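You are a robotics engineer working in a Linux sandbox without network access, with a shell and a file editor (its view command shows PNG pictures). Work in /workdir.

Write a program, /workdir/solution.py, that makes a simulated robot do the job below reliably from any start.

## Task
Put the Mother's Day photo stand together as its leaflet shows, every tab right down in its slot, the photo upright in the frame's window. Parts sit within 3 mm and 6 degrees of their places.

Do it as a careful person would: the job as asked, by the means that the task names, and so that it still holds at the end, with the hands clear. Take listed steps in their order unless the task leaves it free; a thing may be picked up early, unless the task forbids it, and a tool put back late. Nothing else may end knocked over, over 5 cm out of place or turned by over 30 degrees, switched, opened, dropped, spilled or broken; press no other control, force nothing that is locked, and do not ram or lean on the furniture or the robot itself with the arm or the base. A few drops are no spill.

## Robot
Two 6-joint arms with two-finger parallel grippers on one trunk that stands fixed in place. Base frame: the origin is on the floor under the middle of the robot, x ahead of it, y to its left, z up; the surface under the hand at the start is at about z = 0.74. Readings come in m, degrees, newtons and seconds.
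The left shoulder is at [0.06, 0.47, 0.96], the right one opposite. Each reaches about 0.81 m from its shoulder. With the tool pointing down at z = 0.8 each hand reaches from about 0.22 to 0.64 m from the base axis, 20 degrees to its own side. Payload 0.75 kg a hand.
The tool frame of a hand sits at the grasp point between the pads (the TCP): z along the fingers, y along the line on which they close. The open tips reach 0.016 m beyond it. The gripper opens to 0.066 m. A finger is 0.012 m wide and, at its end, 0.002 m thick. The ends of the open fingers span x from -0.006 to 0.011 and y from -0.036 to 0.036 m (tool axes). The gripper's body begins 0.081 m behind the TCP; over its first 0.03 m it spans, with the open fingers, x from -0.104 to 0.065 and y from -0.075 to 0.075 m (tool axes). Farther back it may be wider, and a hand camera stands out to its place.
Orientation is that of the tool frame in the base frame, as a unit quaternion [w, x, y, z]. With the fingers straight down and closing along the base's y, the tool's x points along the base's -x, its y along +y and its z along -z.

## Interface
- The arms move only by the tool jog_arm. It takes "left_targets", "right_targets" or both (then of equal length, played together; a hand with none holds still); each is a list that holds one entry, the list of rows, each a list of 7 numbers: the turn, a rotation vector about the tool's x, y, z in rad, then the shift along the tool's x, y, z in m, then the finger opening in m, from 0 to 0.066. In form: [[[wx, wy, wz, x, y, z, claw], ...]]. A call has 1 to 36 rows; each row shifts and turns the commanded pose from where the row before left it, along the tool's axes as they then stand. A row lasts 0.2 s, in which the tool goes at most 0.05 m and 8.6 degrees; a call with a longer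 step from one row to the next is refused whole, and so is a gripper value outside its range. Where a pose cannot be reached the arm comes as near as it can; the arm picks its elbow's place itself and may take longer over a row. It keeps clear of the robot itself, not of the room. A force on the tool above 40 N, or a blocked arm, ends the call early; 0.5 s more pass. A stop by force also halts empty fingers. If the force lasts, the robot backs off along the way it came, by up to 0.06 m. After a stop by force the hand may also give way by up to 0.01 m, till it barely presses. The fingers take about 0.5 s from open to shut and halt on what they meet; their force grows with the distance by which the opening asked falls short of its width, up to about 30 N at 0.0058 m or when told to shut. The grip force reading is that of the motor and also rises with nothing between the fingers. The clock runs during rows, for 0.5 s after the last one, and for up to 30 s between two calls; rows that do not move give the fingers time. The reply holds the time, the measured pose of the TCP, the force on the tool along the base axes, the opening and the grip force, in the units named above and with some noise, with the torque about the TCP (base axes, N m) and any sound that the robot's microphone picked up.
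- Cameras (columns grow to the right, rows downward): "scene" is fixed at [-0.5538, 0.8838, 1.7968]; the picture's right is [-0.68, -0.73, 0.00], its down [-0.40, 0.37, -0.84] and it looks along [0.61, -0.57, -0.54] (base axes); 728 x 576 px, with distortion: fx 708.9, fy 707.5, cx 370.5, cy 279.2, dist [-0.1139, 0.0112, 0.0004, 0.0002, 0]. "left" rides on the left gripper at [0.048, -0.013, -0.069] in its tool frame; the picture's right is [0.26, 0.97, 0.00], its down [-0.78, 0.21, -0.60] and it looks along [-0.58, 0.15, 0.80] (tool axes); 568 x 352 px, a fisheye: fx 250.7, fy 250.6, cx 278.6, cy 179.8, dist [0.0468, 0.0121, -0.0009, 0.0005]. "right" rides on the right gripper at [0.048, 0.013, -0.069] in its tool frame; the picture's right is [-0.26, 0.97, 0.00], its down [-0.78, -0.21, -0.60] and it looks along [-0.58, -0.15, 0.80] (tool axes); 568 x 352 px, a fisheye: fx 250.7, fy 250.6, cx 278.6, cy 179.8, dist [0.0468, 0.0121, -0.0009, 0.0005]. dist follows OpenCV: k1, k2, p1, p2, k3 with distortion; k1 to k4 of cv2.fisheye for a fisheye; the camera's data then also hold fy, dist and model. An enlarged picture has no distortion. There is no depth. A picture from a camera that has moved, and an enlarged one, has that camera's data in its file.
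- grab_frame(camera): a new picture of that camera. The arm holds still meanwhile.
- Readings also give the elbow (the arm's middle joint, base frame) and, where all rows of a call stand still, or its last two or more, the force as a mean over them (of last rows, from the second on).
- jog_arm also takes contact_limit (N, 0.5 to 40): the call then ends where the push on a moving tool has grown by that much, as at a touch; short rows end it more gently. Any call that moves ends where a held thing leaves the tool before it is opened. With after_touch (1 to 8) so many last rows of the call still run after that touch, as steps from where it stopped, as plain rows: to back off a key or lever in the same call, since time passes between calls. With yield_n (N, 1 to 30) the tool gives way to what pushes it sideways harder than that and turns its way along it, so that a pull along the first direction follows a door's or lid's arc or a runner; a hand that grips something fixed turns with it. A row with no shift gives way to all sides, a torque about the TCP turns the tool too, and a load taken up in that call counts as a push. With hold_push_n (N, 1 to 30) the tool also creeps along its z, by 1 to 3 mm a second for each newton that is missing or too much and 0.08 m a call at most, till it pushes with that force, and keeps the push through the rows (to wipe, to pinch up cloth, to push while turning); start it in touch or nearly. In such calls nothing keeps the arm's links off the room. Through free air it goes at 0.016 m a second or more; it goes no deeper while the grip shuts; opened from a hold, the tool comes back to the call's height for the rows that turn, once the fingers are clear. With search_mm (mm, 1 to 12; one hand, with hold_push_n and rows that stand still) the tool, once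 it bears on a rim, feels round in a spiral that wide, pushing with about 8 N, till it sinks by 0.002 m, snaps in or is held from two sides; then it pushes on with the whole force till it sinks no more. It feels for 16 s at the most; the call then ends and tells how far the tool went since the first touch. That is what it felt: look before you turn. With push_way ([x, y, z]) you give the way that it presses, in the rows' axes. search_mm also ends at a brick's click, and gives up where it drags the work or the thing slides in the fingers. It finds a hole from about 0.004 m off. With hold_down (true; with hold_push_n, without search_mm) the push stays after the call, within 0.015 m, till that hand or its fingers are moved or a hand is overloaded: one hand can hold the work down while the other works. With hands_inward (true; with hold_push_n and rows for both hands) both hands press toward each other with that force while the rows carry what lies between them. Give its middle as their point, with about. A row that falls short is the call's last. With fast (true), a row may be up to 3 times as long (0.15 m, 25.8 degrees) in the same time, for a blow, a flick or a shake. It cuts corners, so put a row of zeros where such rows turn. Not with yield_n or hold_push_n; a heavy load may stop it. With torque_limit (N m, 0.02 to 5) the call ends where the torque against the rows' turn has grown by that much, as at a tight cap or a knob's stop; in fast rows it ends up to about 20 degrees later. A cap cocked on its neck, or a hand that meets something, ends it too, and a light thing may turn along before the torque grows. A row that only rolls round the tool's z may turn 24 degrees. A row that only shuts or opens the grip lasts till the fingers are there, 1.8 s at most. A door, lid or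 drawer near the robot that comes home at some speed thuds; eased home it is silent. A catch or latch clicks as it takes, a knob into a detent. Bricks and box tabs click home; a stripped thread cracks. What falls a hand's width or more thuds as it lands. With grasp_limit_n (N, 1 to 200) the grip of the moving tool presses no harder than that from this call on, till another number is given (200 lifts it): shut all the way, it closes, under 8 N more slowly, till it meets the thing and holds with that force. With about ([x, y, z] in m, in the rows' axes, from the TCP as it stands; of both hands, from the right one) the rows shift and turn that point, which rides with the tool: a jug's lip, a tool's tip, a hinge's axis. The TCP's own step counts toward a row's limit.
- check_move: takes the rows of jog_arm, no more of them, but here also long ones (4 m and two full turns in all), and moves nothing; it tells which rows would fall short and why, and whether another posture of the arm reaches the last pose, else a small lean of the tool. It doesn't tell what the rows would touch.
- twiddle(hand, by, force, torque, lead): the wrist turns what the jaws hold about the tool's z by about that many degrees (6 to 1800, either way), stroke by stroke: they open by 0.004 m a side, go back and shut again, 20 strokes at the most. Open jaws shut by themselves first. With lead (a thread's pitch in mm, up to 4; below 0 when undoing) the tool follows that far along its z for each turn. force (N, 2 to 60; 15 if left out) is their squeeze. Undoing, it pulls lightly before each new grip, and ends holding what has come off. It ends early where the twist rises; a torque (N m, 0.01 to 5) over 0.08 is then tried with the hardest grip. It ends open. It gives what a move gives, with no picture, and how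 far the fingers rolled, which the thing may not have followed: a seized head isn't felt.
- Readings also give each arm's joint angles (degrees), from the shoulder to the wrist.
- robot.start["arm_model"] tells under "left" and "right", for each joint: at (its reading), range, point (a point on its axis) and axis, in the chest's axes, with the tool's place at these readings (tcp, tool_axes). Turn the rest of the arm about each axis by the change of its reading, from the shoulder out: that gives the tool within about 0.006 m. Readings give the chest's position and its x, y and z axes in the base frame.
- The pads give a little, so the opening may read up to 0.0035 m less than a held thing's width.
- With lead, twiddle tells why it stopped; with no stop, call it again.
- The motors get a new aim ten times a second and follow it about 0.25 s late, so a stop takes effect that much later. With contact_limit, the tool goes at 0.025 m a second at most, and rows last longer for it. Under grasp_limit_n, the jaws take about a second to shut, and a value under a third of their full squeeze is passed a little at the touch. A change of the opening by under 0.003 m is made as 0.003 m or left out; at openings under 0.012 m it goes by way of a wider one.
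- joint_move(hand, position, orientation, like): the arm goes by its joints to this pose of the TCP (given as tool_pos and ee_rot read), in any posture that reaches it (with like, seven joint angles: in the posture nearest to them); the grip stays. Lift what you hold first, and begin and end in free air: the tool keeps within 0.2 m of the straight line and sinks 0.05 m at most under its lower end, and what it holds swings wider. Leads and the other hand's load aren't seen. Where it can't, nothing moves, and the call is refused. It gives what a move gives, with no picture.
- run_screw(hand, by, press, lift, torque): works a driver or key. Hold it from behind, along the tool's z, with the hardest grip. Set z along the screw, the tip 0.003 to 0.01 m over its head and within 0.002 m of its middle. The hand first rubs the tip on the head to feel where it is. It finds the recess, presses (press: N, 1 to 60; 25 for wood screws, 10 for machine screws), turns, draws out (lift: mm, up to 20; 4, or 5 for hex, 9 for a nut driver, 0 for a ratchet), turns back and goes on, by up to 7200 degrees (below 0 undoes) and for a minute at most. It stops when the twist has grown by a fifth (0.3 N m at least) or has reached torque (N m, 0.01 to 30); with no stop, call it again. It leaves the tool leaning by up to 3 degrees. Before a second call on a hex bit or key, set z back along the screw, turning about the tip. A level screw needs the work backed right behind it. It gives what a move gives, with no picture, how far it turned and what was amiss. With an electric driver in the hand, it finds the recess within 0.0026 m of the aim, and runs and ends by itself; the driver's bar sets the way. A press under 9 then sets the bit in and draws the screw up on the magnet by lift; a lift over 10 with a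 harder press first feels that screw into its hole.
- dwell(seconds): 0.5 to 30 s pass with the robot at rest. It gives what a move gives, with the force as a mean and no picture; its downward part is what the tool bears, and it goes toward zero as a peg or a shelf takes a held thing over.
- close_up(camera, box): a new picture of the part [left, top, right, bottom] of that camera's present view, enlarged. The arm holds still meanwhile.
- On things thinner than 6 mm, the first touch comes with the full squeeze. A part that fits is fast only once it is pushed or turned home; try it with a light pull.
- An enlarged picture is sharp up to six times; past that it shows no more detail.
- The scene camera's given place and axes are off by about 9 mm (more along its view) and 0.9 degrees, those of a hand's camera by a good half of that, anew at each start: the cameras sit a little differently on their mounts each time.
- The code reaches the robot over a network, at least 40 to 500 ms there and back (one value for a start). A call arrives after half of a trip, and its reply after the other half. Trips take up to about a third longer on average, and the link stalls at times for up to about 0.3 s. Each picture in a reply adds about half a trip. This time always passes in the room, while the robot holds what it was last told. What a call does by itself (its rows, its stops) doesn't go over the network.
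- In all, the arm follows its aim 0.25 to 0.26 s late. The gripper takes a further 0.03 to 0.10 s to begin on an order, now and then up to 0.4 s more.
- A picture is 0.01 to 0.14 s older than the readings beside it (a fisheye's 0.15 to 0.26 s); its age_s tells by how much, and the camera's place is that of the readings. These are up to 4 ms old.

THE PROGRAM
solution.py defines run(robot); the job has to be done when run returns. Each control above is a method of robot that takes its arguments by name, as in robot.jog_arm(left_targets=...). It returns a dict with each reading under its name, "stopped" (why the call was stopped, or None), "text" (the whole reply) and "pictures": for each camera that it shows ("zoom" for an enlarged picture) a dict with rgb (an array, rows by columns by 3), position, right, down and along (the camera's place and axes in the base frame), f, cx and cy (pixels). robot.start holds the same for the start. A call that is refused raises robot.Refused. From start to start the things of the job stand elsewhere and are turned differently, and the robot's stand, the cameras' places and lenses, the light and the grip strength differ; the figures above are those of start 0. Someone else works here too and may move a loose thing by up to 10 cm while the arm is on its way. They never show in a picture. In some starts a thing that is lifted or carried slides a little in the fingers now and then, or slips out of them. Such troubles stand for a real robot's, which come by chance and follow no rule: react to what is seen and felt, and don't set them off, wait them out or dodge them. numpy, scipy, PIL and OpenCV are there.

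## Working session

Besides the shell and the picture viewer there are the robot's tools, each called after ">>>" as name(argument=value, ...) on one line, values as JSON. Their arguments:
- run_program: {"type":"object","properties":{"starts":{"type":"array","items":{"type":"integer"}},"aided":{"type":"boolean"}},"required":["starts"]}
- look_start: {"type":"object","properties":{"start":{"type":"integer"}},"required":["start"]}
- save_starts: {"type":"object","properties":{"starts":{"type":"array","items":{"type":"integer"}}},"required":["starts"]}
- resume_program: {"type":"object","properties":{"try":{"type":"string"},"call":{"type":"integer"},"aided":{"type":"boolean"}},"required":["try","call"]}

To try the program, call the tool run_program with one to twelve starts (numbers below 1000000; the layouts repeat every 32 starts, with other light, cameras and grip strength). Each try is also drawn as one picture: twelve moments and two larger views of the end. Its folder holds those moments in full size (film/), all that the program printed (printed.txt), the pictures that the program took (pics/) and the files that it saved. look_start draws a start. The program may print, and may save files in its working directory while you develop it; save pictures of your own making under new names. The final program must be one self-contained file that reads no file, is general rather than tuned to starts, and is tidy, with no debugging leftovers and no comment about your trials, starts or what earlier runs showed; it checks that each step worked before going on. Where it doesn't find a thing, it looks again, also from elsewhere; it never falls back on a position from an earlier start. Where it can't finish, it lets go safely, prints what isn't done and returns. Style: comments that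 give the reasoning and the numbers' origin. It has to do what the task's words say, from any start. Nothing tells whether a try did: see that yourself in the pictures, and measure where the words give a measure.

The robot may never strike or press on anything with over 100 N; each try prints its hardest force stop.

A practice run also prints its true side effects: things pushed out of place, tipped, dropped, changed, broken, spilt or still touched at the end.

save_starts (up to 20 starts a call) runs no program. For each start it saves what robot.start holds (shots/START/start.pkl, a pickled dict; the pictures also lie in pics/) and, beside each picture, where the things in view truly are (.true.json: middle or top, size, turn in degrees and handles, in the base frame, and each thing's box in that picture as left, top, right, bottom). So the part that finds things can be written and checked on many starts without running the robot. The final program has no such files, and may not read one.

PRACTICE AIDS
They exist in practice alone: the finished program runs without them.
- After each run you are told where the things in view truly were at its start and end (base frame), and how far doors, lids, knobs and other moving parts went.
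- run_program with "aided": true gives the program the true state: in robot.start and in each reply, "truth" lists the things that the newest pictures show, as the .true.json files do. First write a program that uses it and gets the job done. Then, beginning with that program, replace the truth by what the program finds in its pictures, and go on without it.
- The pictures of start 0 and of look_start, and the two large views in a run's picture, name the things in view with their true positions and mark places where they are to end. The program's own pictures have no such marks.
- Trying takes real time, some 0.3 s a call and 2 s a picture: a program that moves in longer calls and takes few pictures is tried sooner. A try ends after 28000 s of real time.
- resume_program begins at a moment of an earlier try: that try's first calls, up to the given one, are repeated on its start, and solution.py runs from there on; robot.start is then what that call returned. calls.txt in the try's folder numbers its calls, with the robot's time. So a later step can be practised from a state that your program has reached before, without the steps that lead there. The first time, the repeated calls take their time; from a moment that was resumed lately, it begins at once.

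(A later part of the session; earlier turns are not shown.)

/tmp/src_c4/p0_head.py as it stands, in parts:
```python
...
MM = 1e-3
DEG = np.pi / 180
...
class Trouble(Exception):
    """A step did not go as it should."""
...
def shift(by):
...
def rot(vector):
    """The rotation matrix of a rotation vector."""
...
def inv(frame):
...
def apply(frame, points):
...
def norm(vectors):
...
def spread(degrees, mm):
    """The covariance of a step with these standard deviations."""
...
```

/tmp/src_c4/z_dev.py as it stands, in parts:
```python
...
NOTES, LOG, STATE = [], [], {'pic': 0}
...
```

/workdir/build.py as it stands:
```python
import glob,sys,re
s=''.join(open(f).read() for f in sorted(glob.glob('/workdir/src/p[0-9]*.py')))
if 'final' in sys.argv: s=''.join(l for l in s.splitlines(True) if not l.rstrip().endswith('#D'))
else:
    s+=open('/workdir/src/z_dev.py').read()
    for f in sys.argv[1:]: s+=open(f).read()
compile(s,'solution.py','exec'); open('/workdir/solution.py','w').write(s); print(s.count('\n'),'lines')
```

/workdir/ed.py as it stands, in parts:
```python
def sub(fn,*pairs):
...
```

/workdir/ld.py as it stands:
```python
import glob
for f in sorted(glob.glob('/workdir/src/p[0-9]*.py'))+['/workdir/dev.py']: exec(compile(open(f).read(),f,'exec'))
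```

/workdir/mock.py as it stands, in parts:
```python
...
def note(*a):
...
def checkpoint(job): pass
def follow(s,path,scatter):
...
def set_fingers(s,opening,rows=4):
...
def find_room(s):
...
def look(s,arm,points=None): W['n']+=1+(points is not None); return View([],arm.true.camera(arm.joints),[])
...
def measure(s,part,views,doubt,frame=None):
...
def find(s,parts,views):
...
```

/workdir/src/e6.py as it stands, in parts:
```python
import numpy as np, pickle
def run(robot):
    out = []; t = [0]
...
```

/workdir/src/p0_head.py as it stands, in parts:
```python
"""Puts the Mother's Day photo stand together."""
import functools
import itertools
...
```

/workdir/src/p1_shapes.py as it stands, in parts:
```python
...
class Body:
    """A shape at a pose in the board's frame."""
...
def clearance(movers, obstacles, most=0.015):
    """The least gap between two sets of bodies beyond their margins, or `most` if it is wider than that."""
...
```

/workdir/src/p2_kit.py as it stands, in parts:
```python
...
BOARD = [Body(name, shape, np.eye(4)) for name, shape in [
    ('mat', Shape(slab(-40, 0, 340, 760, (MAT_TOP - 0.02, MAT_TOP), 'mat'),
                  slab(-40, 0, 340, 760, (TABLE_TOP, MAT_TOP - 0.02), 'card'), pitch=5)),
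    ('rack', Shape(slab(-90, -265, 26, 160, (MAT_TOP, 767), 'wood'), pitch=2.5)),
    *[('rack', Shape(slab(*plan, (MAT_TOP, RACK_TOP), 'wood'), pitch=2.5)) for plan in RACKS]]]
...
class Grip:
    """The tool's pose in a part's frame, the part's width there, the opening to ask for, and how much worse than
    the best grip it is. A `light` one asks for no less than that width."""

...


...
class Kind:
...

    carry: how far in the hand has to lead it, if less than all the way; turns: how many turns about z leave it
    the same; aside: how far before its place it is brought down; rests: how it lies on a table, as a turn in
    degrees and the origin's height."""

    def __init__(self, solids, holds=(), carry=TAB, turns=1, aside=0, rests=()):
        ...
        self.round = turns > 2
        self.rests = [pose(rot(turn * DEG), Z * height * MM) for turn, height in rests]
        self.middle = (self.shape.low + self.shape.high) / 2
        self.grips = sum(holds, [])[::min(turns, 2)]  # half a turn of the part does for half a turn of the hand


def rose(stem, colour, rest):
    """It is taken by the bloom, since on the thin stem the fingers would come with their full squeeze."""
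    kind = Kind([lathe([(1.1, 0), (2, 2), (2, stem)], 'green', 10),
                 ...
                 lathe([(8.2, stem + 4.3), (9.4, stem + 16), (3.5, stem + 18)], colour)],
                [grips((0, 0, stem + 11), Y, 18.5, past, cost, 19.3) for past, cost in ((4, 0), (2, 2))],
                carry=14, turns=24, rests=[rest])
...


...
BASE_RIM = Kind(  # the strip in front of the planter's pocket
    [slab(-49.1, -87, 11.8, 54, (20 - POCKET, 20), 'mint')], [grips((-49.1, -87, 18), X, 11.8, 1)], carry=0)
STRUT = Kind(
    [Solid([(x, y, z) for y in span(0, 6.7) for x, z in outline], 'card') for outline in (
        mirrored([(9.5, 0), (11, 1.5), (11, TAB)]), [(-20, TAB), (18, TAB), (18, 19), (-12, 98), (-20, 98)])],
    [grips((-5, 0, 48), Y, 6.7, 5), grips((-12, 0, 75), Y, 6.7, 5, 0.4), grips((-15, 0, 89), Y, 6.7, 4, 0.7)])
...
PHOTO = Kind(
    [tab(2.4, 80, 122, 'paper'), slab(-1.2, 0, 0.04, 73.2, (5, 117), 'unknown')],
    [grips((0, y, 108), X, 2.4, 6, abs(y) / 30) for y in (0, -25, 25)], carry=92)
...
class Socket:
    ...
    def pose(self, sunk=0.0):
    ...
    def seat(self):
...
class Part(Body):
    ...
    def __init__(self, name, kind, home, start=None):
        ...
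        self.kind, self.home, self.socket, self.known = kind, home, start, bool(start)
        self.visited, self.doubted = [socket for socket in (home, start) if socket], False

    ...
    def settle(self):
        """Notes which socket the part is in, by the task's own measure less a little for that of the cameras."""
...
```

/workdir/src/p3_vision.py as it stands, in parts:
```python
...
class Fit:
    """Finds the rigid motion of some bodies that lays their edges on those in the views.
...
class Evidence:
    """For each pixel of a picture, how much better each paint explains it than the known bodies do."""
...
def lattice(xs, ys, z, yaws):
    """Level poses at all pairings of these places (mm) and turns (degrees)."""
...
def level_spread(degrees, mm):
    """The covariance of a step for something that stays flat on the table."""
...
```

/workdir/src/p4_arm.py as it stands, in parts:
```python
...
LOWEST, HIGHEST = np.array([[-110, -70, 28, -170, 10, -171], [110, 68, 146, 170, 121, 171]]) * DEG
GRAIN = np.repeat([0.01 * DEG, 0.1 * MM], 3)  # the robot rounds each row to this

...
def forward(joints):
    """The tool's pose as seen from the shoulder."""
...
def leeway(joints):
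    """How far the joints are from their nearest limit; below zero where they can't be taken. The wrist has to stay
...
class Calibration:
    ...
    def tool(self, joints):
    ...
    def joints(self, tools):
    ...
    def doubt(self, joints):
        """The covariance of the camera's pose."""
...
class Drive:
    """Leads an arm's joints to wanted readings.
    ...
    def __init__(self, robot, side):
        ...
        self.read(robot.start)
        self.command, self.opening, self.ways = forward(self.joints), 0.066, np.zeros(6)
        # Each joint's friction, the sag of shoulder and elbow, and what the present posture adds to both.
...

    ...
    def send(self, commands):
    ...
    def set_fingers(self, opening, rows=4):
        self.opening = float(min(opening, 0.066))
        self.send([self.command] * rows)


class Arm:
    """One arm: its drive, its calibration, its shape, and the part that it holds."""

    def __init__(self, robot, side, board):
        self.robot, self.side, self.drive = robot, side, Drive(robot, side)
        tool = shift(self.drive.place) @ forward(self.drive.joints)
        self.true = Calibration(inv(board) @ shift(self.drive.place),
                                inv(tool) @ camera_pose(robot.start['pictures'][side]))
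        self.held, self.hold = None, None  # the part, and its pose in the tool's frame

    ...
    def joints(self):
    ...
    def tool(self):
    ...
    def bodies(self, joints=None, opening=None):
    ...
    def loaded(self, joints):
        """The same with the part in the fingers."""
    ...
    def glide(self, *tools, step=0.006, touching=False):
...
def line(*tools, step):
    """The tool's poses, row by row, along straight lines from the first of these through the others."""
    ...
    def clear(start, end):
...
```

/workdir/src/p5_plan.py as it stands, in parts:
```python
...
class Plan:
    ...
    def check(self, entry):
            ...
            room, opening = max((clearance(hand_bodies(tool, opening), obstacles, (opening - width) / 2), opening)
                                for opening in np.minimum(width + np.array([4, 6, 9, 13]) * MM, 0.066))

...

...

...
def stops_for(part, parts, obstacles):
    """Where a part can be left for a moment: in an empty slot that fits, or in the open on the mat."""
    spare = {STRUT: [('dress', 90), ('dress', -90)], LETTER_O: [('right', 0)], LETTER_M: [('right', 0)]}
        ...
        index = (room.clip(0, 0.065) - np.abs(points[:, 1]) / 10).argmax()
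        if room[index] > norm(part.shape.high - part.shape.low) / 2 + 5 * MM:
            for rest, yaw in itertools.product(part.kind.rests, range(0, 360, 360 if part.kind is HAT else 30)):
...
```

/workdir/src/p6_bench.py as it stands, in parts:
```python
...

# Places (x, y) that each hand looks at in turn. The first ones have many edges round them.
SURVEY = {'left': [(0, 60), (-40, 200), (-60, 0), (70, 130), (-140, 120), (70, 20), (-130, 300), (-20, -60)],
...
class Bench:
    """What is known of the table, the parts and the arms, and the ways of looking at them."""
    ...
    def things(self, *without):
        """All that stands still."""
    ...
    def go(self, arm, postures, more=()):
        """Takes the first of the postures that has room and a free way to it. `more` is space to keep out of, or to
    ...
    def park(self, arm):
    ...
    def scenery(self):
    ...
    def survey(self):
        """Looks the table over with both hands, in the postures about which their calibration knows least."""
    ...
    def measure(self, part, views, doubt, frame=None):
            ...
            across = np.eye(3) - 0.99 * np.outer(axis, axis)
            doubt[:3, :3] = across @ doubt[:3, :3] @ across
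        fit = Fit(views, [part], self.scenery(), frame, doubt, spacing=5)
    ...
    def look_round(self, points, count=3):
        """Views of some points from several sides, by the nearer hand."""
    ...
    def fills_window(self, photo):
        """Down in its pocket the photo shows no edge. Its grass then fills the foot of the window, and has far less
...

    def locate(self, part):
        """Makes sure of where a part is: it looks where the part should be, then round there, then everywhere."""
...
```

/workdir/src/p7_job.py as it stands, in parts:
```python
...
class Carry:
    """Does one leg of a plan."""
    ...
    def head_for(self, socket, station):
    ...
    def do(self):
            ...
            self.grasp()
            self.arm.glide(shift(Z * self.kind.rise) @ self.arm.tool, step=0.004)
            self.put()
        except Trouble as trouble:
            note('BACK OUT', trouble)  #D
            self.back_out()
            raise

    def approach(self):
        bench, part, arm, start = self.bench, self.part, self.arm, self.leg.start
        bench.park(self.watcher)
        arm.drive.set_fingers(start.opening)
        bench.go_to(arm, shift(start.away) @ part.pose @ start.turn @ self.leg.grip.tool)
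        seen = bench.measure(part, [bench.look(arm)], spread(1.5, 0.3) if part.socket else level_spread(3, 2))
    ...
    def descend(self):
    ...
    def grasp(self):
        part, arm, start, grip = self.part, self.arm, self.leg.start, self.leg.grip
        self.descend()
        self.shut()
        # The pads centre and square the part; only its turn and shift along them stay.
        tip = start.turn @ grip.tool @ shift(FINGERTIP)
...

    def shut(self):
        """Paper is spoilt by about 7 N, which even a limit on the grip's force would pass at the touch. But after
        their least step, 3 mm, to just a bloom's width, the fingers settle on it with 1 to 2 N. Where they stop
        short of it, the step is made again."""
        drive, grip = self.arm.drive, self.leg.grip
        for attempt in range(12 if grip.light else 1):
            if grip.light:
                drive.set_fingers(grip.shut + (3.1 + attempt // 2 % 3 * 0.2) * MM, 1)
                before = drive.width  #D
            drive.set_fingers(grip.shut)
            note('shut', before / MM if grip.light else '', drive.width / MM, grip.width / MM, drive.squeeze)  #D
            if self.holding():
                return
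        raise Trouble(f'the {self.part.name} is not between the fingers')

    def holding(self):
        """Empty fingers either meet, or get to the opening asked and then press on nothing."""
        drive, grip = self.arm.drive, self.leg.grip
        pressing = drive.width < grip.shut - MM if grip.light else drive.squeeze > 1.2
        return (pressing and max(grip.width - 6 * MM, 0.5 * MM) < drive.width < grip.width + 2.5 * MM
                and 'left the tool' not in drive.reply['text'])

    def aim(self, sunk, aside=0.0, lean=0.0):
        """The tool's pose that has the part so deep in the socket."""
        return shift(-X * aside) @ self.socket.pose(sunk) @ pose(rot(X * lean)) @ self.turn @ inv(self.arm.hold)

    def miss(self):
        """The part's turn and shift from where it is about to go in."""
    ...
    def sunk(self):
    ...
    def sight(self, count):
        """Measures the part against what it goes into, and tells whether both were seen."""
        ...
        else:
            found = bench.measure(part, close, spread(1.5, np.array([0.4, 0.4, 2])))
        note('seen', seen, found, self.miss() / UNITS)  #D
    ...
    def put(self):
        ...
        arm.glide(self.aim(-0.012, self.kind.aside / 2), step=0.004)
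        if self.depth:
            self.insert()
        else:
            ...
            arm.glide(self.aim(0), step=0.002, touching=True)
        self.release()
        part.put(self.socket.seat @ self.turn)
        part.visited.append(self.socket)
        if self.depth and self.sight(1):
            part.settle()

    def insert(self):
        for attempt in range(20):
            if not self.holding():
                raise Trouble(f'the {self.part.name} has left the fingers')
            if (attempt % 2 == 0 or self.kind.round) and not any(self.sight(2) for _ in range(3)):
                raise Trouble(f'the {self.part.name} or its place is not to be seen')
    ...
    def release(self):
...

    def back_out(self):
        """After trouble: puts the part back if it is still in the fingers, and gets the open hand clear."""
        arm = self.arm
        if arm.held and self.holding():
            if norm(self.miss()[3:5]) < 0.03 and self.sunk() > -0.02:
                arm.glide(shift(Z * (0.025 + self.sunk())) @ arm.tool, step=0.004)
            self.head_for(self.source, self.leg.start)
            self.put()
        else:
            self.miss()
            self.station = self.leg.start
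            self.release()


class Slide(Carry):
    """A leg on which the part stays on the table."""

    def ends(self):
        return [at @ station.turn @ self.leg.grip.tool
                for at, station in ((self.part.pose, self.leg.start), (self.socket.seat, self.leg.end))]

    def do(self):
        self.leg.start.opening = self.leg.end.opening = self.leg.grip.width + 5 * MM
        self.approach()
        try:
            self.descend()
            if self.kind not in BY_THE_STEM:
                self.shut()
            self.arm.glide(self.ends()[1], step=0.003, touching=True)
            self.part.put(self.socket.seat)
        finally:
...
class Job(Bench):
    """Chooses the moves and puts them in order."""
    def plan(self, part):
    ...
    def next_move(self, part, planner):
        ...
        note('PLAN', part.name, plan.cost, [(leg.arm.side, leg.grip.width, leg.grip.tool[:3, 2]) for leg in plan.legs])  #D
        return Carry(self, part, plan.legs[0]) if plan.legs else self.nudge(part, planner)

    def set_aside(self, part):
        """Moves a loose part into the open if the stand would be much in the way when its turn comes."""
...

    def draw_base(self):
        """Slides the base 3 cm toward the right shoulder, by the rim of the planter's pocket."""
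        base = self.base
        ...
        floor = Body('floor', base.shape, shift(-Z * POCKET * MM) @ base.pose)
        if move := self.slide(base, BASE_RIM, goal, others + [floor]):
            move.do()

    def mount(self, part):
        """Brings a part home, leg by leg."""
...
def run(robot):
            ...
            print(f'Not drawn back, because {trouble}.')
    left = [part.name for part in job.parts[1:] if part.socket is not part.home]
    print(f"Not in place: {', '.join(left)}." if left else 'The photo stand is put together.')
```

View /workdir/view/b.png

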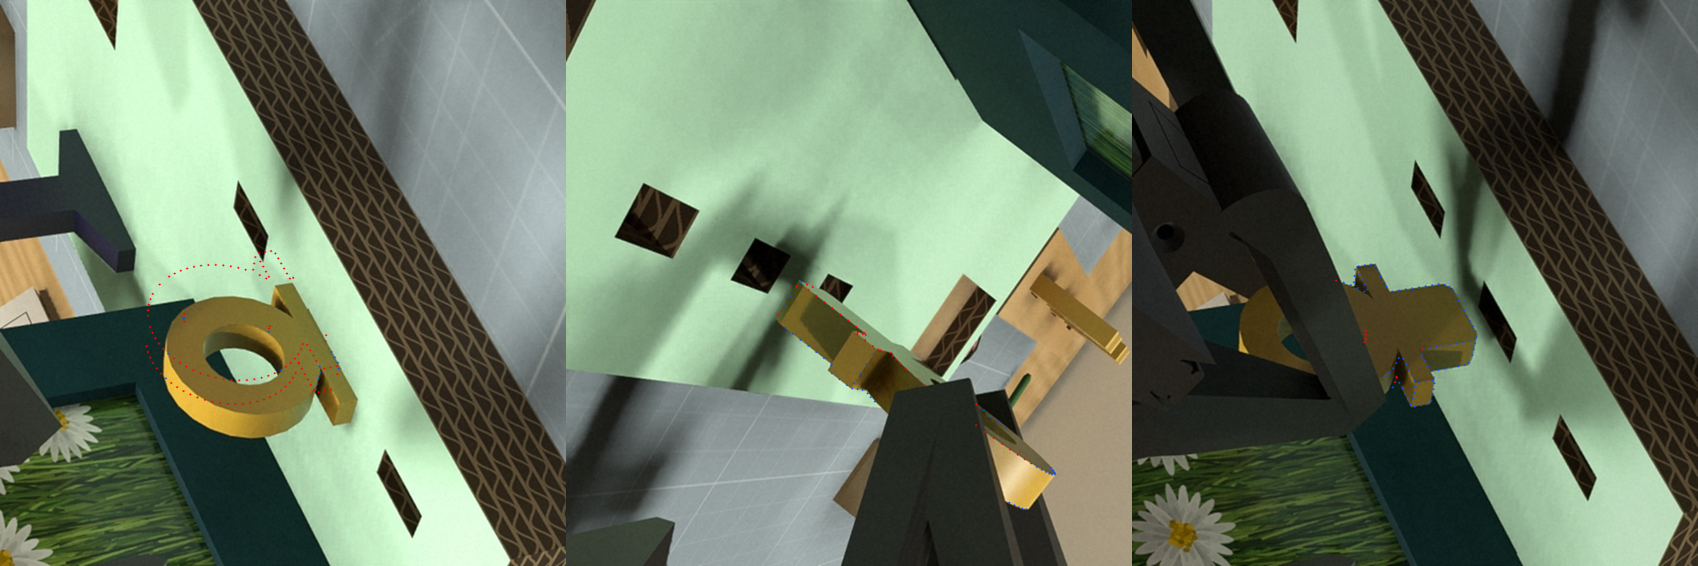

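View /workdir/view/c.png

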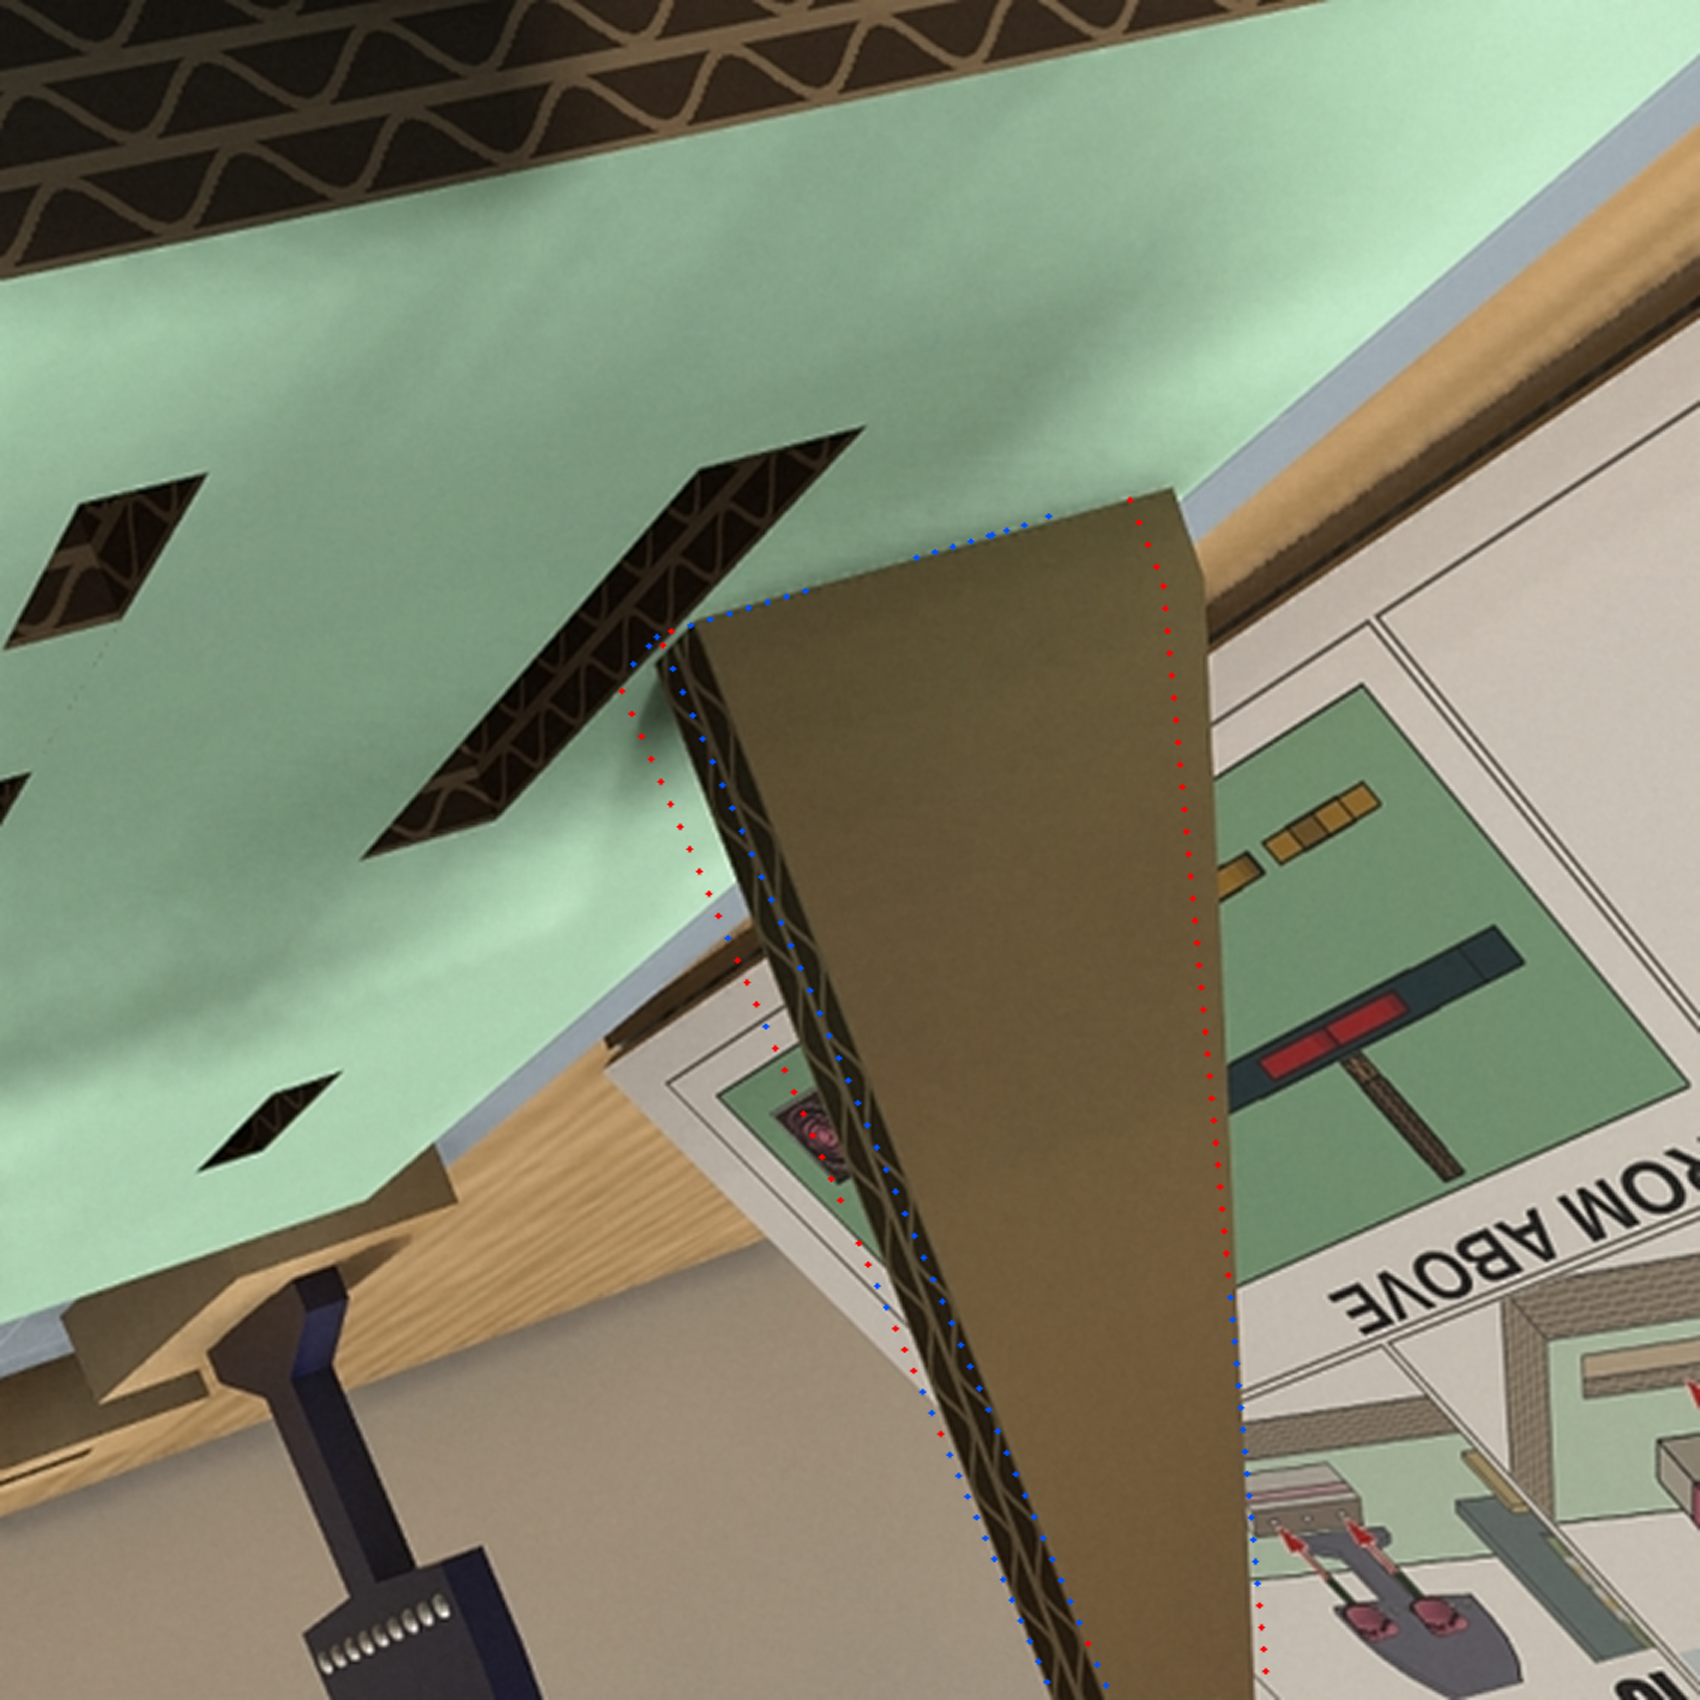

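```bash
cd /workdir && cat dev.py mock.py ed.py | cut -c1-260
```

```text
from tools import *
import time,os
np.set_printoptions(precision=2,suppress=True,linewidth=170)
def loadpic(fn):
    j=json.load(open(fn[:-3]+'json')); j['rgb']=cv2.imread(fn)[...,::-1]; return j
def campose(j): return pose(Rotation.from_matrix(np.c_[j['right'],j['down'],j['along']]).as_matrix(),j['position'])
def picgroups(run):
    out=[]
    for fn in sorted(glob.glob(run+'/pics/*.png'),key=lambda f:int(f.split('/')[-1].split('_')[0])):
        if 'scene' in fn or '/000_' in fn: continue
        if 'zoom' in fn: out[-1][1].append(loadpic(fn))
        else: out.append((fn.split('_')[-1][:-4],[loadpic(fn)]))
    return out
def draw(view,pic,bodies,others=(),fit=None,s=2):
    im=cv2.resize(pic.rgb[...,::-1].astype(np.uint8),None,fx=s,fy=s,interpolation=cv2.INTER_CUBIC)
    if fit is None:
        e=Edges(view,pic,bodies,others,2,3)
        for p in e.start: cv2.circle(im,tuple(((p+.5)*s*16-8).astype(int).tolist()),10,(255,0,255),-1,cv2.LINE_AA,4)
    else:
      for e in fit.edges:
        if e.picture is pic:
            for p,h in zip(e.start+fit.slopes(e)[0][:,None]*e.across,e.hit): cv2.circle(im,tuple(((p+.5)*s*16-8).astype(int).tolist()),12*s,(255,80,0) if h else (0,0,255),-1,cv2.LINE_AA,4)
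    return im
def ortho(view,o,u,v,ur,vr,ppm,grid=10,gain=1):
    a,b=np.meshgrid(np.arange(ur[0]*ppm,ur[1]*ppm)/ppm,np.arange(vr[1]*ppm,vr[0]*ppm,-1)/ppm)
    P=apply(inv(view.pose),(np.array(o)+a[...,None]*np.array(u)+b[...,None]*np.array(v))/1000); out=np.zeros(a.shape+(3,),np.uint8)
    for c in view.pictures:
        p=c.project(P); m=c.shows(p,1); out[m]=((c.sample(p)[...,::-1]/255)**(1/gain)*255)[m]
    if grid:
        ov=out.copy()
        for g in range(-1000,1000,grid):
            cv2.line(ov,(int((g-ur[0])*ppm),0),(int((g-ur[0])*ppm),9999),(255,0,255),1); cv2.line(ov,(0,int((vr[1]-g)*ppm)),(9999,int((vr[1]-g)*ppm)),(255,0,255),1)
        out=cv2.addWeighted(out,.7,ov,.3,0)
        for g in range(-1000,1000,grid):
            for col,w in (((0,0,0),2),((0,255,255),1)):
                cv2.putText(out,str(g),(int((g-ur[0])*ppm)-8,10),0,.35,col,w); cv2.putText(out,str(g),(0,int((vr[1]-g)*ppm)+4),0,.35,col,w)
    return out
def truth(s):
    out={}
    for f in glob.glob(f'/workdir/shots/{s%32}/pics/*.true.json'):
        for t in json.load(open(f))['things']:
            if t['centre'] not in [u['centre'] for u in out.get(t['name'],[])]: out.setdefault(t['name'],[]).append(t)
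    return out
def origin(s): return np.array(truth(s)['pocket frame'][0]['centre'])*[1,1,0]-[.085,.265,0]
def startof(s): return pickle.load(open(f'/workdir/shots/{s}/start.pkl','rb'))
class Fake:
    def __init__(s,n): s.start=startof(n)
def truepose(t,kind,O):
    c=np.array(t['centre'])-O; y=t['yaw']*DEG
    if kind in(SHORT_ROSE,TALL_ROSE): R=rot(Z*(y-np.pi/2))@rot(Y*t['tilt']*DEG)
    elif kind is PLANTER: R=rot(Z*(y+np.pi/2))@rot(Y*t['tilt']*DEG*(t['tilt']>60))
    else: R=np.eye(3)
    return pose(R,c-R@kind.middle)
def why(pl,place,n=12):
    """list IK-feasible entries at a place with the limiting pair"""
    pl.rc=getattr(pl,'rc',None) if hasattr(pl,'rc') else np.stack([pl.reach_costs(a) for a in pl.arms],-1); c=pl.rc[place]; out=[]
    for i in np.argsort(c.ravel())[:n]:
        t,g,a=np.unravel_index(i,c.shape)
        if not np.isfinite(c[t,g,a]): break
        T=pl.tools[place,t,g]; gr=pl.kind.grips[g]; arm=pl.arms[a]; q=arm.true.joints(T)
        m=min((clearance([b],[o]),b.name,o.name) for b in arm.bodies(q,gr.width+.006) for o in pl.obstacles[place]+[Body('part',pl.kind.shape,pl.places[place]@pl.kind.turns[t])])
        out.append(f"  {arm.side[0]} g{g} w{gr.width*1000:.0f} z{T[:3,2]} x{T[:3,0]} c{c[t,g,a]:.1f} {m[0]*1000:.1f} {m[1]}/{m[2]}")
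    print('\n'.join(out))
NAMES={'little sun hat':['hat'],'matchbox planter':['planter'],'short paper rose':['first short rose','second short rose'],'tall paper rose':['tall rose']}
def truekit(s):
    P=kit(); by={p.name:p for p in P}; t=truth(s)
    for n,l in NAMES.items():
        for m,u in zip(l,t[n]): by[m].put(truepose(u,by[m].kind,origin(s)))
    if s%32==8: by['tall rose'].put(truepose(dict(u,yaw=62),TALL_ROSE,origin(s)))
    for n,T in seen(s).items():
        if n in by: by[n].put(at_rest(by[n].kind,T))
    return P
def seen(s): return pickle.load(open(f'/workdir/seen/{s%32}.pkl','rb')) if os.path.exists(f'/workdir/seen/{s%32}.pkl') else {}
def leaflets(s): return [Body('leaflet',LEAFLET,T) for T in seen(s).get('leaflet',[spot(170,0,740)])]
def paint_tones(v,pic,bodies,step=2):
    px=pic.grid(step); paint=v.cast(pic,px,bodies)[1].reshape(px.shape[:2])*pic.shows(px); T=tone(pic.sample(px)); out={}
    for n,i in PAINT.items():
        m=cv2.erode(np.uint8(paint==i),np.ones((3,3)))>0
        if i and m.sum()>5: out[n]=T[m]
    return out
SHAPES=[b.shape for b in BOARD+ROOM+kit()]+[LEAFLET,DECK,FINGER_END,FINGER_ROOT,PALM,FORE_LINK,UPPER_LINK]
UNITS=np.r_[[DEG]*3,[MM]*3]
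class Run:
    def __init__(s,n):
        n,_,st=str(n).partition('.'); s.dir=sorted(glob.glob(f'/workdir/runs/{int(n):03d}_*'+('start'+st if st else '')))[0]; s.log,s.fits,s.moves=pickle.load(open(s.dir+'/log.pkl','rb'))
    def pic(s,i,tint=None):
        fs=[f for f in sorted(glob.glob(s.dir+'/pics/*.png'),key=lambda f:int(f.split('/')[-1].split('_')[0]))]
        ids=[k+1 for k,l in enumerate(s.log) if l[2]['pictures']]; f=[fs[len(fs)-len(ids)+ids.index(i)]] if i in ids else []
        if not f: return None
        d=dict(list(s.log[i-1][2]['pictures'].values())[0]); d['rgb']=cv2.imread(f[0])[...,::-1]; p=Picture(d); p.id=i
        if tint is not None: p.tint=tint
        return p
    def args(s,k):
        f=s.fits[k]; B=lambda l:[Body(n,SHAPES[i],T) for n,i,T in l]
        views=[View([p for p in (s.pic(*x) for x in ps) if p],T,B(rp)) for ps,T,rp in f['views']]
        return views,B(f['targets']),B(f['others']),f['frame'],f['prior']
    def fit(s,k): return Fit(*s.args(k),*s.fits[k]['a'],**s.fits[k]['k'])
    def show(s,k,zoom=False):
        f=s.fit(k); print(k,round(f.share,2),f.count,f.step/UNITS)
        return [draw(v,p,None,fit=f) for v in f.views for p in v.pictures if not(zoom and p.model)]
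def loadstate(fn,robot=None):
    sh=[robot]+SHAPES+BOARD+ROOM+[p.kind for p in kit()]
    class U(pickle.Unpickler):
        def persistent_load(s,i): return globals()[i] if isinstance(i,str) else sh[i]
    return U(open(fn,'rb')).load()
def worst(bodies,obst): return sorted((round(clearance([b],[o],.05)*1000,1),b.name,o.name) for b in bodies for o in obst)[:3]
def partortho(r,k,vi,o,u,v,ur,vr,ppm,grid=5,gain=1.5):
    f=r.fit(k); w=f.views[vi].moved(inv(f.moved@f.targets[0].pose)); return ortho(w,o,u,v,ur,vr,ppm,grid,gain)
def survey_views(r):
    """views of the first looks of a run, at their fitted poses, and the truth seen then"""
    out={}
    for f in r.fits:
        if f['targets'][0][0]=='mat' and f['call']>0:
            ps,T,rp=f['views'][0]
            if ps[0][0] not in out and len(out)==18: break
            out[ps[0][0]]=(ps[0],inv(f['frame']@motion(f['step'])@inv(f['frame']))@T,rp,f)
    V=[View([r.pic(*p)],T,[Body(n,SHAPES[i],B) for n,i,B in rp]) for p,T,rp,f in out.values()]
    tr={}
    for i in out:
        for t in r.log[i-1][2].get('truth') or []:
            tr[t['name']]=[u for u in tr.get(t['name'],[]) if norm(np.subtract(t['centre'],u['centre']))>.012]+[t]
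    room=[Body(n,SHAPES[i],B) for n,i,B in list(out.values())[-1][3]['others'] if n in('table','wall','deck','leaflet')]
    return V,tr,room
def truejob(s,upto=0):
    j=Job(Fake(s)); j.place_robot(shift(origin(s))); j.room+=leaflets(s)
    for p,q in zip(j.parts,truekit(s)): p.put(q.pose); p.known=True
    for p in j.parts[1:upto]: p.put(p.home.seat); p.socket=p.home
    for a in j.arms: a.true.cover=a.true.cover*1e-4
    return j
def note(*a): print(*[round(x,2) if isinstance(x,float) else x for x in a])
"""python3 mock.py STARTS : the job's logic with perfect motion and sight. V=1 prints notes; J=mm jitters loose parts"""
exec(open('ld.py').read())
import sys,traceback
NOTES=[]; W={}
def note(*a):
    NOTES.append(f"[{W['n']}] "+' '.join(f'{x:.2f}' if isinstance(x,float) else str(x) for x in a))
    if os.environ.get('V') and not a[0].startswith((' ','pick','shut','views','seen','near')): print(NOTES[-1],flush=True)
def checkpoint(job): pass
def follow(s,path,scatter):
    W['n']+=1+len(path)//36; s.joints=np.array(path[-1]); s.reply={'text':'','stopped':None}
    assert np.isfinite(path).all()
    arm=W['job'].arms[s.side=='right']; h=W['held'].get(s.side)
    if h:
        W['true'][h[0]]=arm.tool@h[1]
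        if W.get('fault'): W['fault'](s,arm,h)
Drive.follow=follow
def set_fingers(s,opening,rows=4):
    W['n']+=1; s.opening=s.width=min(opening,.066); s.squeeze=0; s.reply={'text':'','stopped':None}; c=W.get('carry'); arm=W['job'].arms[s.side=='right']
    if c and opening==c.leg.grip.shut:
        s.width=c.leg.grip.width-MM; s.squeeze=10; W['held'][s.side]=(c.part.name,inv(arm.tool)@W['true'][c.part.name])
    elif W['held'].pop(s.side,None) and c.part.name!='base': W['true'][c.part.name]=c.socket.seat@c.turn
Drive.set_fingers=set_fingers
_ci=Carry.__init__
def ci(s,*a): _ci(s,*a); W['carry']=s
Carry.__init__=ci
def find_room(s):
    s.place_robot(shift(W['O'])); s.room+=leaflets(W['start']); W['job']=s
    for a in s.arms: a.true.cover=a.true.cover*1e-4
Bench.find_room=find_room
def look(s,arm,points=None): W['n']+=1+(points is not None); return View([],arm.true.camera(arm.joints),[])
Bench.look=look
Bench.find_camera=lambda *a:None
def measure(s,part,views,doubt,frame=None):
    T=W['true'][part.name]
    if norm(T[:3,3]-part.pose[:3,3])>.01: return False
    s.move(part,T@inv(part.pose)); return True
Bench.measure=measure
def find(s,parts,views):
    for p in parts:
        if not p.known: p.put(W['true'][p.name]); p.known=True
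Bench.find=find
def fw(s,p): s.look_round(apply(p.pose,np.array([(-1.3,y,14) for y in range(-4,22,2)])*MM),1); return True
Bench.fills_window=fw
_sd=Slide.release
def sd(s): _sd(s); W['true'][s.part.name]=s.part.pose
Slide.release=sd
def play(n,fault=None,edit=None):
    NOTES.clear(); W.clear(); W.update(n=0,start=n,O=origin(n),held={},true={p.name:p.pose for p in truekit(n)},fault=fault); r=Fake(n%32); r.Refused=ZeroDivisionError; t0=time.time()
    if edit: edit(W['true'])
    out=[]; globals()['print']=(lambda *a,**k:out.append(' '.join(map(str,a)))) if not os.environ.get('V') else __builtins__.print
    try: run(r)
    except Exception: out.append(traceback.format_exc()[-700:])
    del globals()['print']
    tr=[l.split(' ',2)[2] for l in NOTES if 'TROUBLE' in l]
    print(n,W['n'],f'{time.time()-t0:.0f}s',' '.join(out).replace('The photo stand is put together.','ok').split('Not in place')[0],{t:tr.count(t) for t in tr} or '',flush=True)
if __name__=='__main__':
    for n in map(int,sys.argv[1:]): play(n)
def sub(fn,*pairs):
    fn=fn if '.' in fn else __import__('glob').glob(f'/workdir/src/{fn}*.py')[0]; s=open(fn).read()
    for a,b in zip(pairs[::2],pairs[1::2]):
        if isinstance(a,tuple):
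            i=s.index(a[0]); j=s.index(a[1],i+1) if a[1] else len(s); s=s[:i]+b+s[j:]
        else:
            assert a in s,(fn,a); s=s.replace(a,b)
    open(fn,'w').write(s)
```

```bash
cd /workdir && cp -r src /tmp/src_bak8 && python3 - <<'EOF'
from ed import sub
sub('p0','import functools','import contextlib\nimport functools')
sub('p2',
'''    the best grip it is. A `light` one asks for no less than that width."""''','''    the best grip it is. A `light` one asks for no less than that width."""''',
"""Y, 18.5, past, cost, 19.3)""","""Y, 18, past, cost, 19)""",
'''    """It is taken by the bloom, since on the thin stem the fingers would come with their full squeeze."""''',
'''    """It is taken by the bloom, since on the thin stem the fingers would come with their full squeeze. The petals
    stand out to 20.3 mm and give by 2 mm a newton, so an opening of 19 mm holds some 30 times its weight."""''',
"""        self.visited, self.doubted = [socket for socket in (home, start) if socket], False""",
"""        self.visited, self.doubted, self.tries = [start] if start else [], False, 0""",
"""        self.rests = [pose(rot(turn * DEG), Z * height * MM) for turn, height in rests]
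""","""        flat = Y if self.shape.high[0] < self.shape.high[1] else X
        rests = rests or [(flat * angle, self.shape.high[:2].min() / MM) for angle in (90, -90)]
        self.rests = [pose(rot(turn * DEG), Z * height * MM) for turn, height in rests]
""",
"""rests: how it lies on a table, as a turn in
    degrees and the origin's height.""","""rests: how it lies on a table, if not on
    either face, as a turn in degrees and the origin's height.""")
sub('p4',
'''        self.send([self.command] * rows)
''','''        self.send([self.command] * rows)

    def pinch(self, opening):
        """Closes gently on something frail; a limit on the force would be passed at the touch. The fingers go by
        3 mm at the least, and once they touch, they go 3 mm more for any shortfall. So the last step is asked as
        just over 2 mm: it is made as 3 and leaves no shortfall."""
        self.set_fingers(opening + 3 * MM)
        for step in 2.05, 2.4:
            if self.width > opening + 2 * MM:
                with contextlib.suppress(Trouble):  # what gives way may be reported as lost
                    self.set_fingers(self.width - step * MM, 1)
''',
"self.opening = float(min(opening, 0.066))","self.opening = float(min(opening, WIDE_OPEN))",
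"forward(self.joints), 0.066, np.zeros(6)","forward(self.joints), WIDE_OPEN, np.zeros(6)",
"GRAIN = np","WIDE_OPEN = 0.066\nGRAIN = np")
sub('p5',"np.array([4, 6, 9, 13]) * MM, 0.066","np.array([4, 7, 10, 13]) * MM, WIDE_OPEN",
"        if room[index] > norm(","        if not part.socket and room[index] > norm(",
"in an empty slot that fits, or in the open on the mat.","in an empty slot that fits or, if it is loose, in the open on the mat.")
sub('p6',('    def locate(self, part):',None),'''    def stands_in(self, part, socket, views):
        """Fits the part to the views at whatever depth in a socket suits them best, and tells whether it is there."""
        others = [body for body in self.scenery() if body is not part]
        guesses = [socket.pose(sunk) for sunk in np.arange(socket.depth, 0, -0.006)]
        best = max((Fit(views, [Body(part.name, part.shape, at)], others, at, IN_SOCKET, spacing=5) for at in guesses),
                   key=lambda fit: fit.found - fit.count / 2)
        part.put(best.moved @ best.frame)
        return bool(self.measure(part, views, IN_SOCKET))

    def seek(self, part, at):
        """Looks for a part about a pose: in a socket there, or else lying loose."""
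        part.put(at)
        part.known = True  # the hands keep off the place meanwhile
        part.settle()
        if part.kind is PHOTO and part.socket is part.home and self.fills_window(part):
            return
        views = self.look_round(apply(at, part.shape.dots))
        self.measure(self.base, views, level_spread(1.5, 3))
        # Roses creep, so loose neighbours are sought anew as well.
        near = [other for other in self.parts[1:] if other is not part and other.known and not other.socket
                and norm(other.middle - part.middle) < 0.09]
        if not any(self.stands_in(part, socket, views) for socket in dict.fromkeys(part.visited)
                   if socket.depth and norm(socket.seat[:2, 3] - at[:2, 3]) < 0.03):
            for each in part, *near:
                each.known, each.socket = False, None
            self.find([part, *near], views)
            for other in near:
                other.known = True

    def locate(self, part):
        """Makes sure of where a part is: it looks where the part should be, then where it has been, then everywhere."""
        places = []
        for at in [part.pose] + [socket.seat for socket in part.visited[:-3:-1]]:
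            if all(norm(at[:3, 3] - place) > 0.04 for place in places):
                places.append(at[:3, 3])
                self.seek(part, at)
                if part.known:
                    return part.settle()
        self.find([part], self.survey())
        raise Trouble(f"the {part.name} is {'elsewhere' if part.known else 'nowhere to be seen'}")

    def inspect(self):
        """Looks the stand over: where the base is, and whether each part still sits in its place."""
        base, standing = self.base, [part for part in self.parts[1:] if part.socket is part.home]
        views = self.look_round(np.vstack([apply(part.pose, part.shape.corners) for part in (base, *standing)]))
        if not self.measure(base, views, level_spread(5, 8)):
            evidence = [Evidence(view, view.pictures[0], BOARD + self.room) for view in views]
            poses = base.pose @ lattice(range(-110, 111, 10), range(-110, 111, 10), 0, range(-30, 31, 10))
            best = poses[sum(seen.score(base.shape, poses) for seen in evidence).argmax()]
            self.move(base, best @ inv(base.pose))
            if not self.measure(base, views, level_spread(5, 8)):
                raise Trouble('the base is not to be seen')
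        for part in standing:
            seen = part.kind is PHOTO or self.measure(part, views, IN_SOCKET)
            part.settle()
            if seen is False:
                part.socket = None
        note('INSPECT', [part.name for part in standing if not part.socket])  #D
''',
"# Places (x, y) that","IN_SOCKET = spread(1.5, np.array([0.4, 0.4, 2]))  # the doubt about a part that stands in a socket\n\n# Places (x, y) that",
"            doubt[:3, :3] = across @ doubt[:3, :3] @ across","            doubt = doubt.copy()\n            doubt[:3, :3] = across @ doubt[:3, :3] @ across")
sub('p7',
"""step=0.004)
            self.put()
        except Trouble as trouble:
            note('BACK OUT', trouble)  #D
            self.back_out()
""","""step=0.004)
            self.check_hold()
            self.put()
        except Trouble:
            note('BACK OUT', __import__('sys').exc_info()[1])  #D
            for grip in self.kind.grips:  # so that the next plan differs
                grip.cost += 2 * (grip.tool[:3, 2] @ self.leg.grip.tool[:3, 2] > np.cos(10 * DEG))
            self.back_out()
""",
"""        arm.drive.set_fingers(start.opening)
""","""        if clearance(arm.bodies(opening=WIDE_OPEN)[:4], bench.obstacles(arm)) < 5 * MM:
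            bench.park(arm)
        for opening in WIDE_OPEN, start.opening:  # the fingers go by whole mm, and small changes are left out
            arm.drive.set_fingers(opening, 1)
""",
"""        self.descend()
        self.shut()
        # The""","""        part.visited.append(self.source)
        self.descend()
        self.shut()
        # The""",
('    def shut(self):','    def aim('),'''    def shut(self):
        drive, grip = self.arm.drive, self.leg.grip
        if grip.light:
            drive.pinch(grip.shut)
        else:
            drive.set_fingers(grip.shut)
            self.check_hold()
        note('shut', drive.width / MM, grip.width / MM, drive.squeeze, drive.reply['stopped'] or '')  #D

    def holding(self):
        """Empty fingers either meet, or get to the opening asked and press on nothing. A light grip is lost in the
        motor's friction, though, so then the hand's own camera has to show the part's colours."""
        bench, drive, grip = self.bench, self.arm.drive, self.leg.grip
        if grip.light:
            self.miss()
            view = bench.look(self.arm)
            score, = Evidence(view, view.pictures[0], bench.things()).score(self.part.shape, self.part.pose[None])
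            note('holding', score, drive.width / MM)  #D
            return score > 0.15
        return drive.squeeze > 1.2 and max(grip.width - 6 * MM, 0.5 * MM) < drive.width < grip.width + 2.5 * MM

    def check_hold(self):
        if not self.holding():
            raise Trouble(f'the {self.part.name} is not between the fingers')

''',
"spread(1.5, np.array([0.4, 0.4, 2])))","IN_SOCKET)",
"""        if self.depth:
            self.insert()""","""        part.visited.append(self.socket)
        if self.depth:
            self.insert()""",
"""        part.visited.append(self.socket)
        if self.depth and self.sight(1):
            part.settle()
""","""        part.settle()  # for now, so that it goes along if the base is seen to have slid
        seen = False
        try:
            seen = self.depth and self.sight(1)
            part.settle()
        finally:
            part.socket = part.socket if seen else None
""",
"""        for attempt in range(20):
            if not self.holding():
                raise Trouble(f'the {self.part.name} has left the fingers')
""","""        for attempt in range(30):
            self.check_hold()
""",
('    def back_out(self):','class Slide'),'''    def back_out(self):
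        """After trouble: puts the part back if it is still in the fingers, and gets the open hand clear."""
        arm = self.arm
        if not (arm.held and self.holding()):
            self.miss()
            self.station = self.leg.start
            return self.release()
        try:
            if norm(self.miss()[3:5]) < 0.03 and self.sunk() > -0.02:
                arm.glide(shift(Z * (0.025 + self.sunk())) @ arm.tool, step=0.004)
            self.bench.park(self.watcher)
            self.head_for(self.source, self.leg.start)
            self.put()
        finally:
            if arm.held:
                self.set_down()

    def set_down(self):
        """The last resort: lowers the part till it all but touches whatever is under it, and lets go."""
        arm, obstacles = self.arm, self.bench.obstacles(self.arm)
        postures = arm.true.joints(line(arm.tool, shift(-Z * 0.4) @ arm.tool, step=0.003))
        path = itertools.takewhile(lambda joints: leeway(joints) > 0 and clearance(arm.loaded(joints), obstacles) > 0,
                                   postures)
        with contextlib.suppress(Trouble):
            arm.drive.follow([arm.joints, *path], None)
        self.miss()
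        self.release()


''',
"""            self.release()
            self.bench.locate(self.part)
""","""            self.release()
""",
('    def set_aside(self, part):','    def draw_base'),'''    def cornered(self, part):
        """Whether a loose part had better be moved into the open now, before the stand is in the way."""
        if not part.known or part.socket or part.tries > 3 or part.home in part.visited:
            return False
        waiting = self.plan_ahead(part, wait=True).cost
        return waiting > 3 and self.plan_ahead(part).cost + 0.5 <= waiting

    def choose(self, part, twin):
        """Of two like parts that lie loose, the one that is easier to get at goes first."""
        cost, poses = self.plan(part).cost, (part.pose, twin.pose)
        for order in poses[::-1], poses:
            part.put(order[0])
            twin.put(order[1])
            if order is poses or self.plan(part).cost < cost - 2:
                return

''',
"""        if move := self.slide(base, BASE_RIM, goal, others + [floor]):
            move.do()
""","""        return self.slide(base, BASE_RIM, goal, others + [floor])
""",
'"""Slides the base 3 cm toward the right shoulder, by the rim of the planter\'s pocket."""','"""A way to slide the base 3 cm toward the right shoulder, by the rim of the planter\'s pocket, or None."""',
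"""        return Carry(self, part, plan.legs[0]) if plan.legs else self.nudge(part, planner)
""","""        if plan.legs:
            return Carry(self, part, plan.legs[0])
        if part.kind is STRUT and norm(self.base.pose[:2, 3]) < 0.015:  # its slot is the farthest
            return self.draw_base()
        return self.nudge(part, planner)
""",
('    def mount(self, part):','def run('),'''    def unfinished(self):
        return [part for part in self.parts[1:] if part.socket is not part.home]

    def advance(self):
        """Makes one move, with the first part that isn't home unless a later one has to be set aside."""
        first, *later = self.unfinished()
        for twin in later:
            if twin.kind is first.kind and all(part.known and not part.visited for part in (first, twin)):
                self.choose(first, twin)
        part = next(filter(self.cornered, later), first)
        part.tries += 1
        note('ADVANCE', part.name, 'ASIDE' * (part is not first))  #D
        if not part.socket:
            self.locate(part)
        if part.socket is not part.home:
            move = self.next_move(part, self.plan if part is first else self.plan_ahead)
            if not move:
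                raise Trouble(f'no grip was found that brings the {part.name} to its place')
            move.do()
            if move.part is self.base:
                self.inspect()

    def assemble(self):
        self.find_room()
        for _ in range(2):
            if missing := [part for part in self.parts if not part.known]:
                self.find(missing, self.survey())
        failures = 0
        for _ in range(60):  # about three times the moves that it takes
            checkpoint(self)  #D
            try:
                if failures:
                    self.inspect()
                self.advance()
                if not self.unfinished():
                    self.inspect()
                failures = 0
            except Trouble:
                note('TROUBLE', __import__('sys').exc_info()[1])  #D
                failures += 1
                if failures == 8:
                    raise
            if not self.unfinished():
                return
        raise Trouble('the parts do not stay in their places')


''',
"""    left = [part.name for part in job.parts[1:] if part.socket is not part.home]""","""    left = [part.name for part in job.unfinished()]""")
sub('mock.py',"Drive.set_fingers=set_fingers","""Drive.set_fingers=set_fingers
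Drive.pinch=set_fingers
_ho=Carry.holding
Carry.holding=lambda s:(s.arm.side in W['held']) if s.leg.grip.light else _ho(s)
def stands_in(s,part,socket,views):
    T=W['true'][part.name]; part.put(socket.seat)
    if norm(T[:2,3]-socket.seat[:2,3])<.003 and T[2,2]>.99: part.put(T); return True
Bench.stands_in=stands_in""")
EOF
cat > src/x5.py <<'EOF'

_adv = Job.advance
def _a(s):
    if len(LOG) > 1150: raise SystemError('too long')
    _adv(s)
Job.advance = _a
EOF
cat > src/x3.py <<'EOF'

# planter and roses only, each rose gripped many times
Job.unfinished = lambda s: [p for p in s.parts[10:] if p.socket is not p.home]
Job.cornered = lambda s, p: False
_pinch = Drive.pinch
def _p(s, o):
    out = []
    for i in range(10):
        wide = s.opening; _pinch(s, o); out.append(f"{s.width*1000:.1f}/{s.squeeze}{'!' if s.reply['stopped'] else ''}")
        s.set_fingers(max(wide, .025), 1)
    note('CYCLES', *out); _pinch(s, o)
Drive.pinch = _p
_rel = Carry.release
def _r(s):
    _rel(s)
    if s.leg.grip.light:
        v = s.bench.look(s.arm); note('holding EMPTY', Evidence(v, v.pictures[0], s.bench.things(s.part)).score(s.part.shape, (s.arm.tool @ s.arm.hold)[None])[0])
Carry.release = _r
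_adv = Job.advance
def _a(s):
    if len(LOG) > 480: raise SystemError('too long')
    _adv(s)
Job.advance = _a
EOF
OMP_NUM_THREADS=1 python3 mock.py 0 9 & OMP_NUM_THREADS=1 python3 mock.py 21 4; wait
```

```text
21 557 34s ok 
0 564 54s ok 
4 599 41s ok 
9 584 62s ok 
```

```bash
cd /workdir && python3 build.py src/x3.py
```

```text
2152 lines
```

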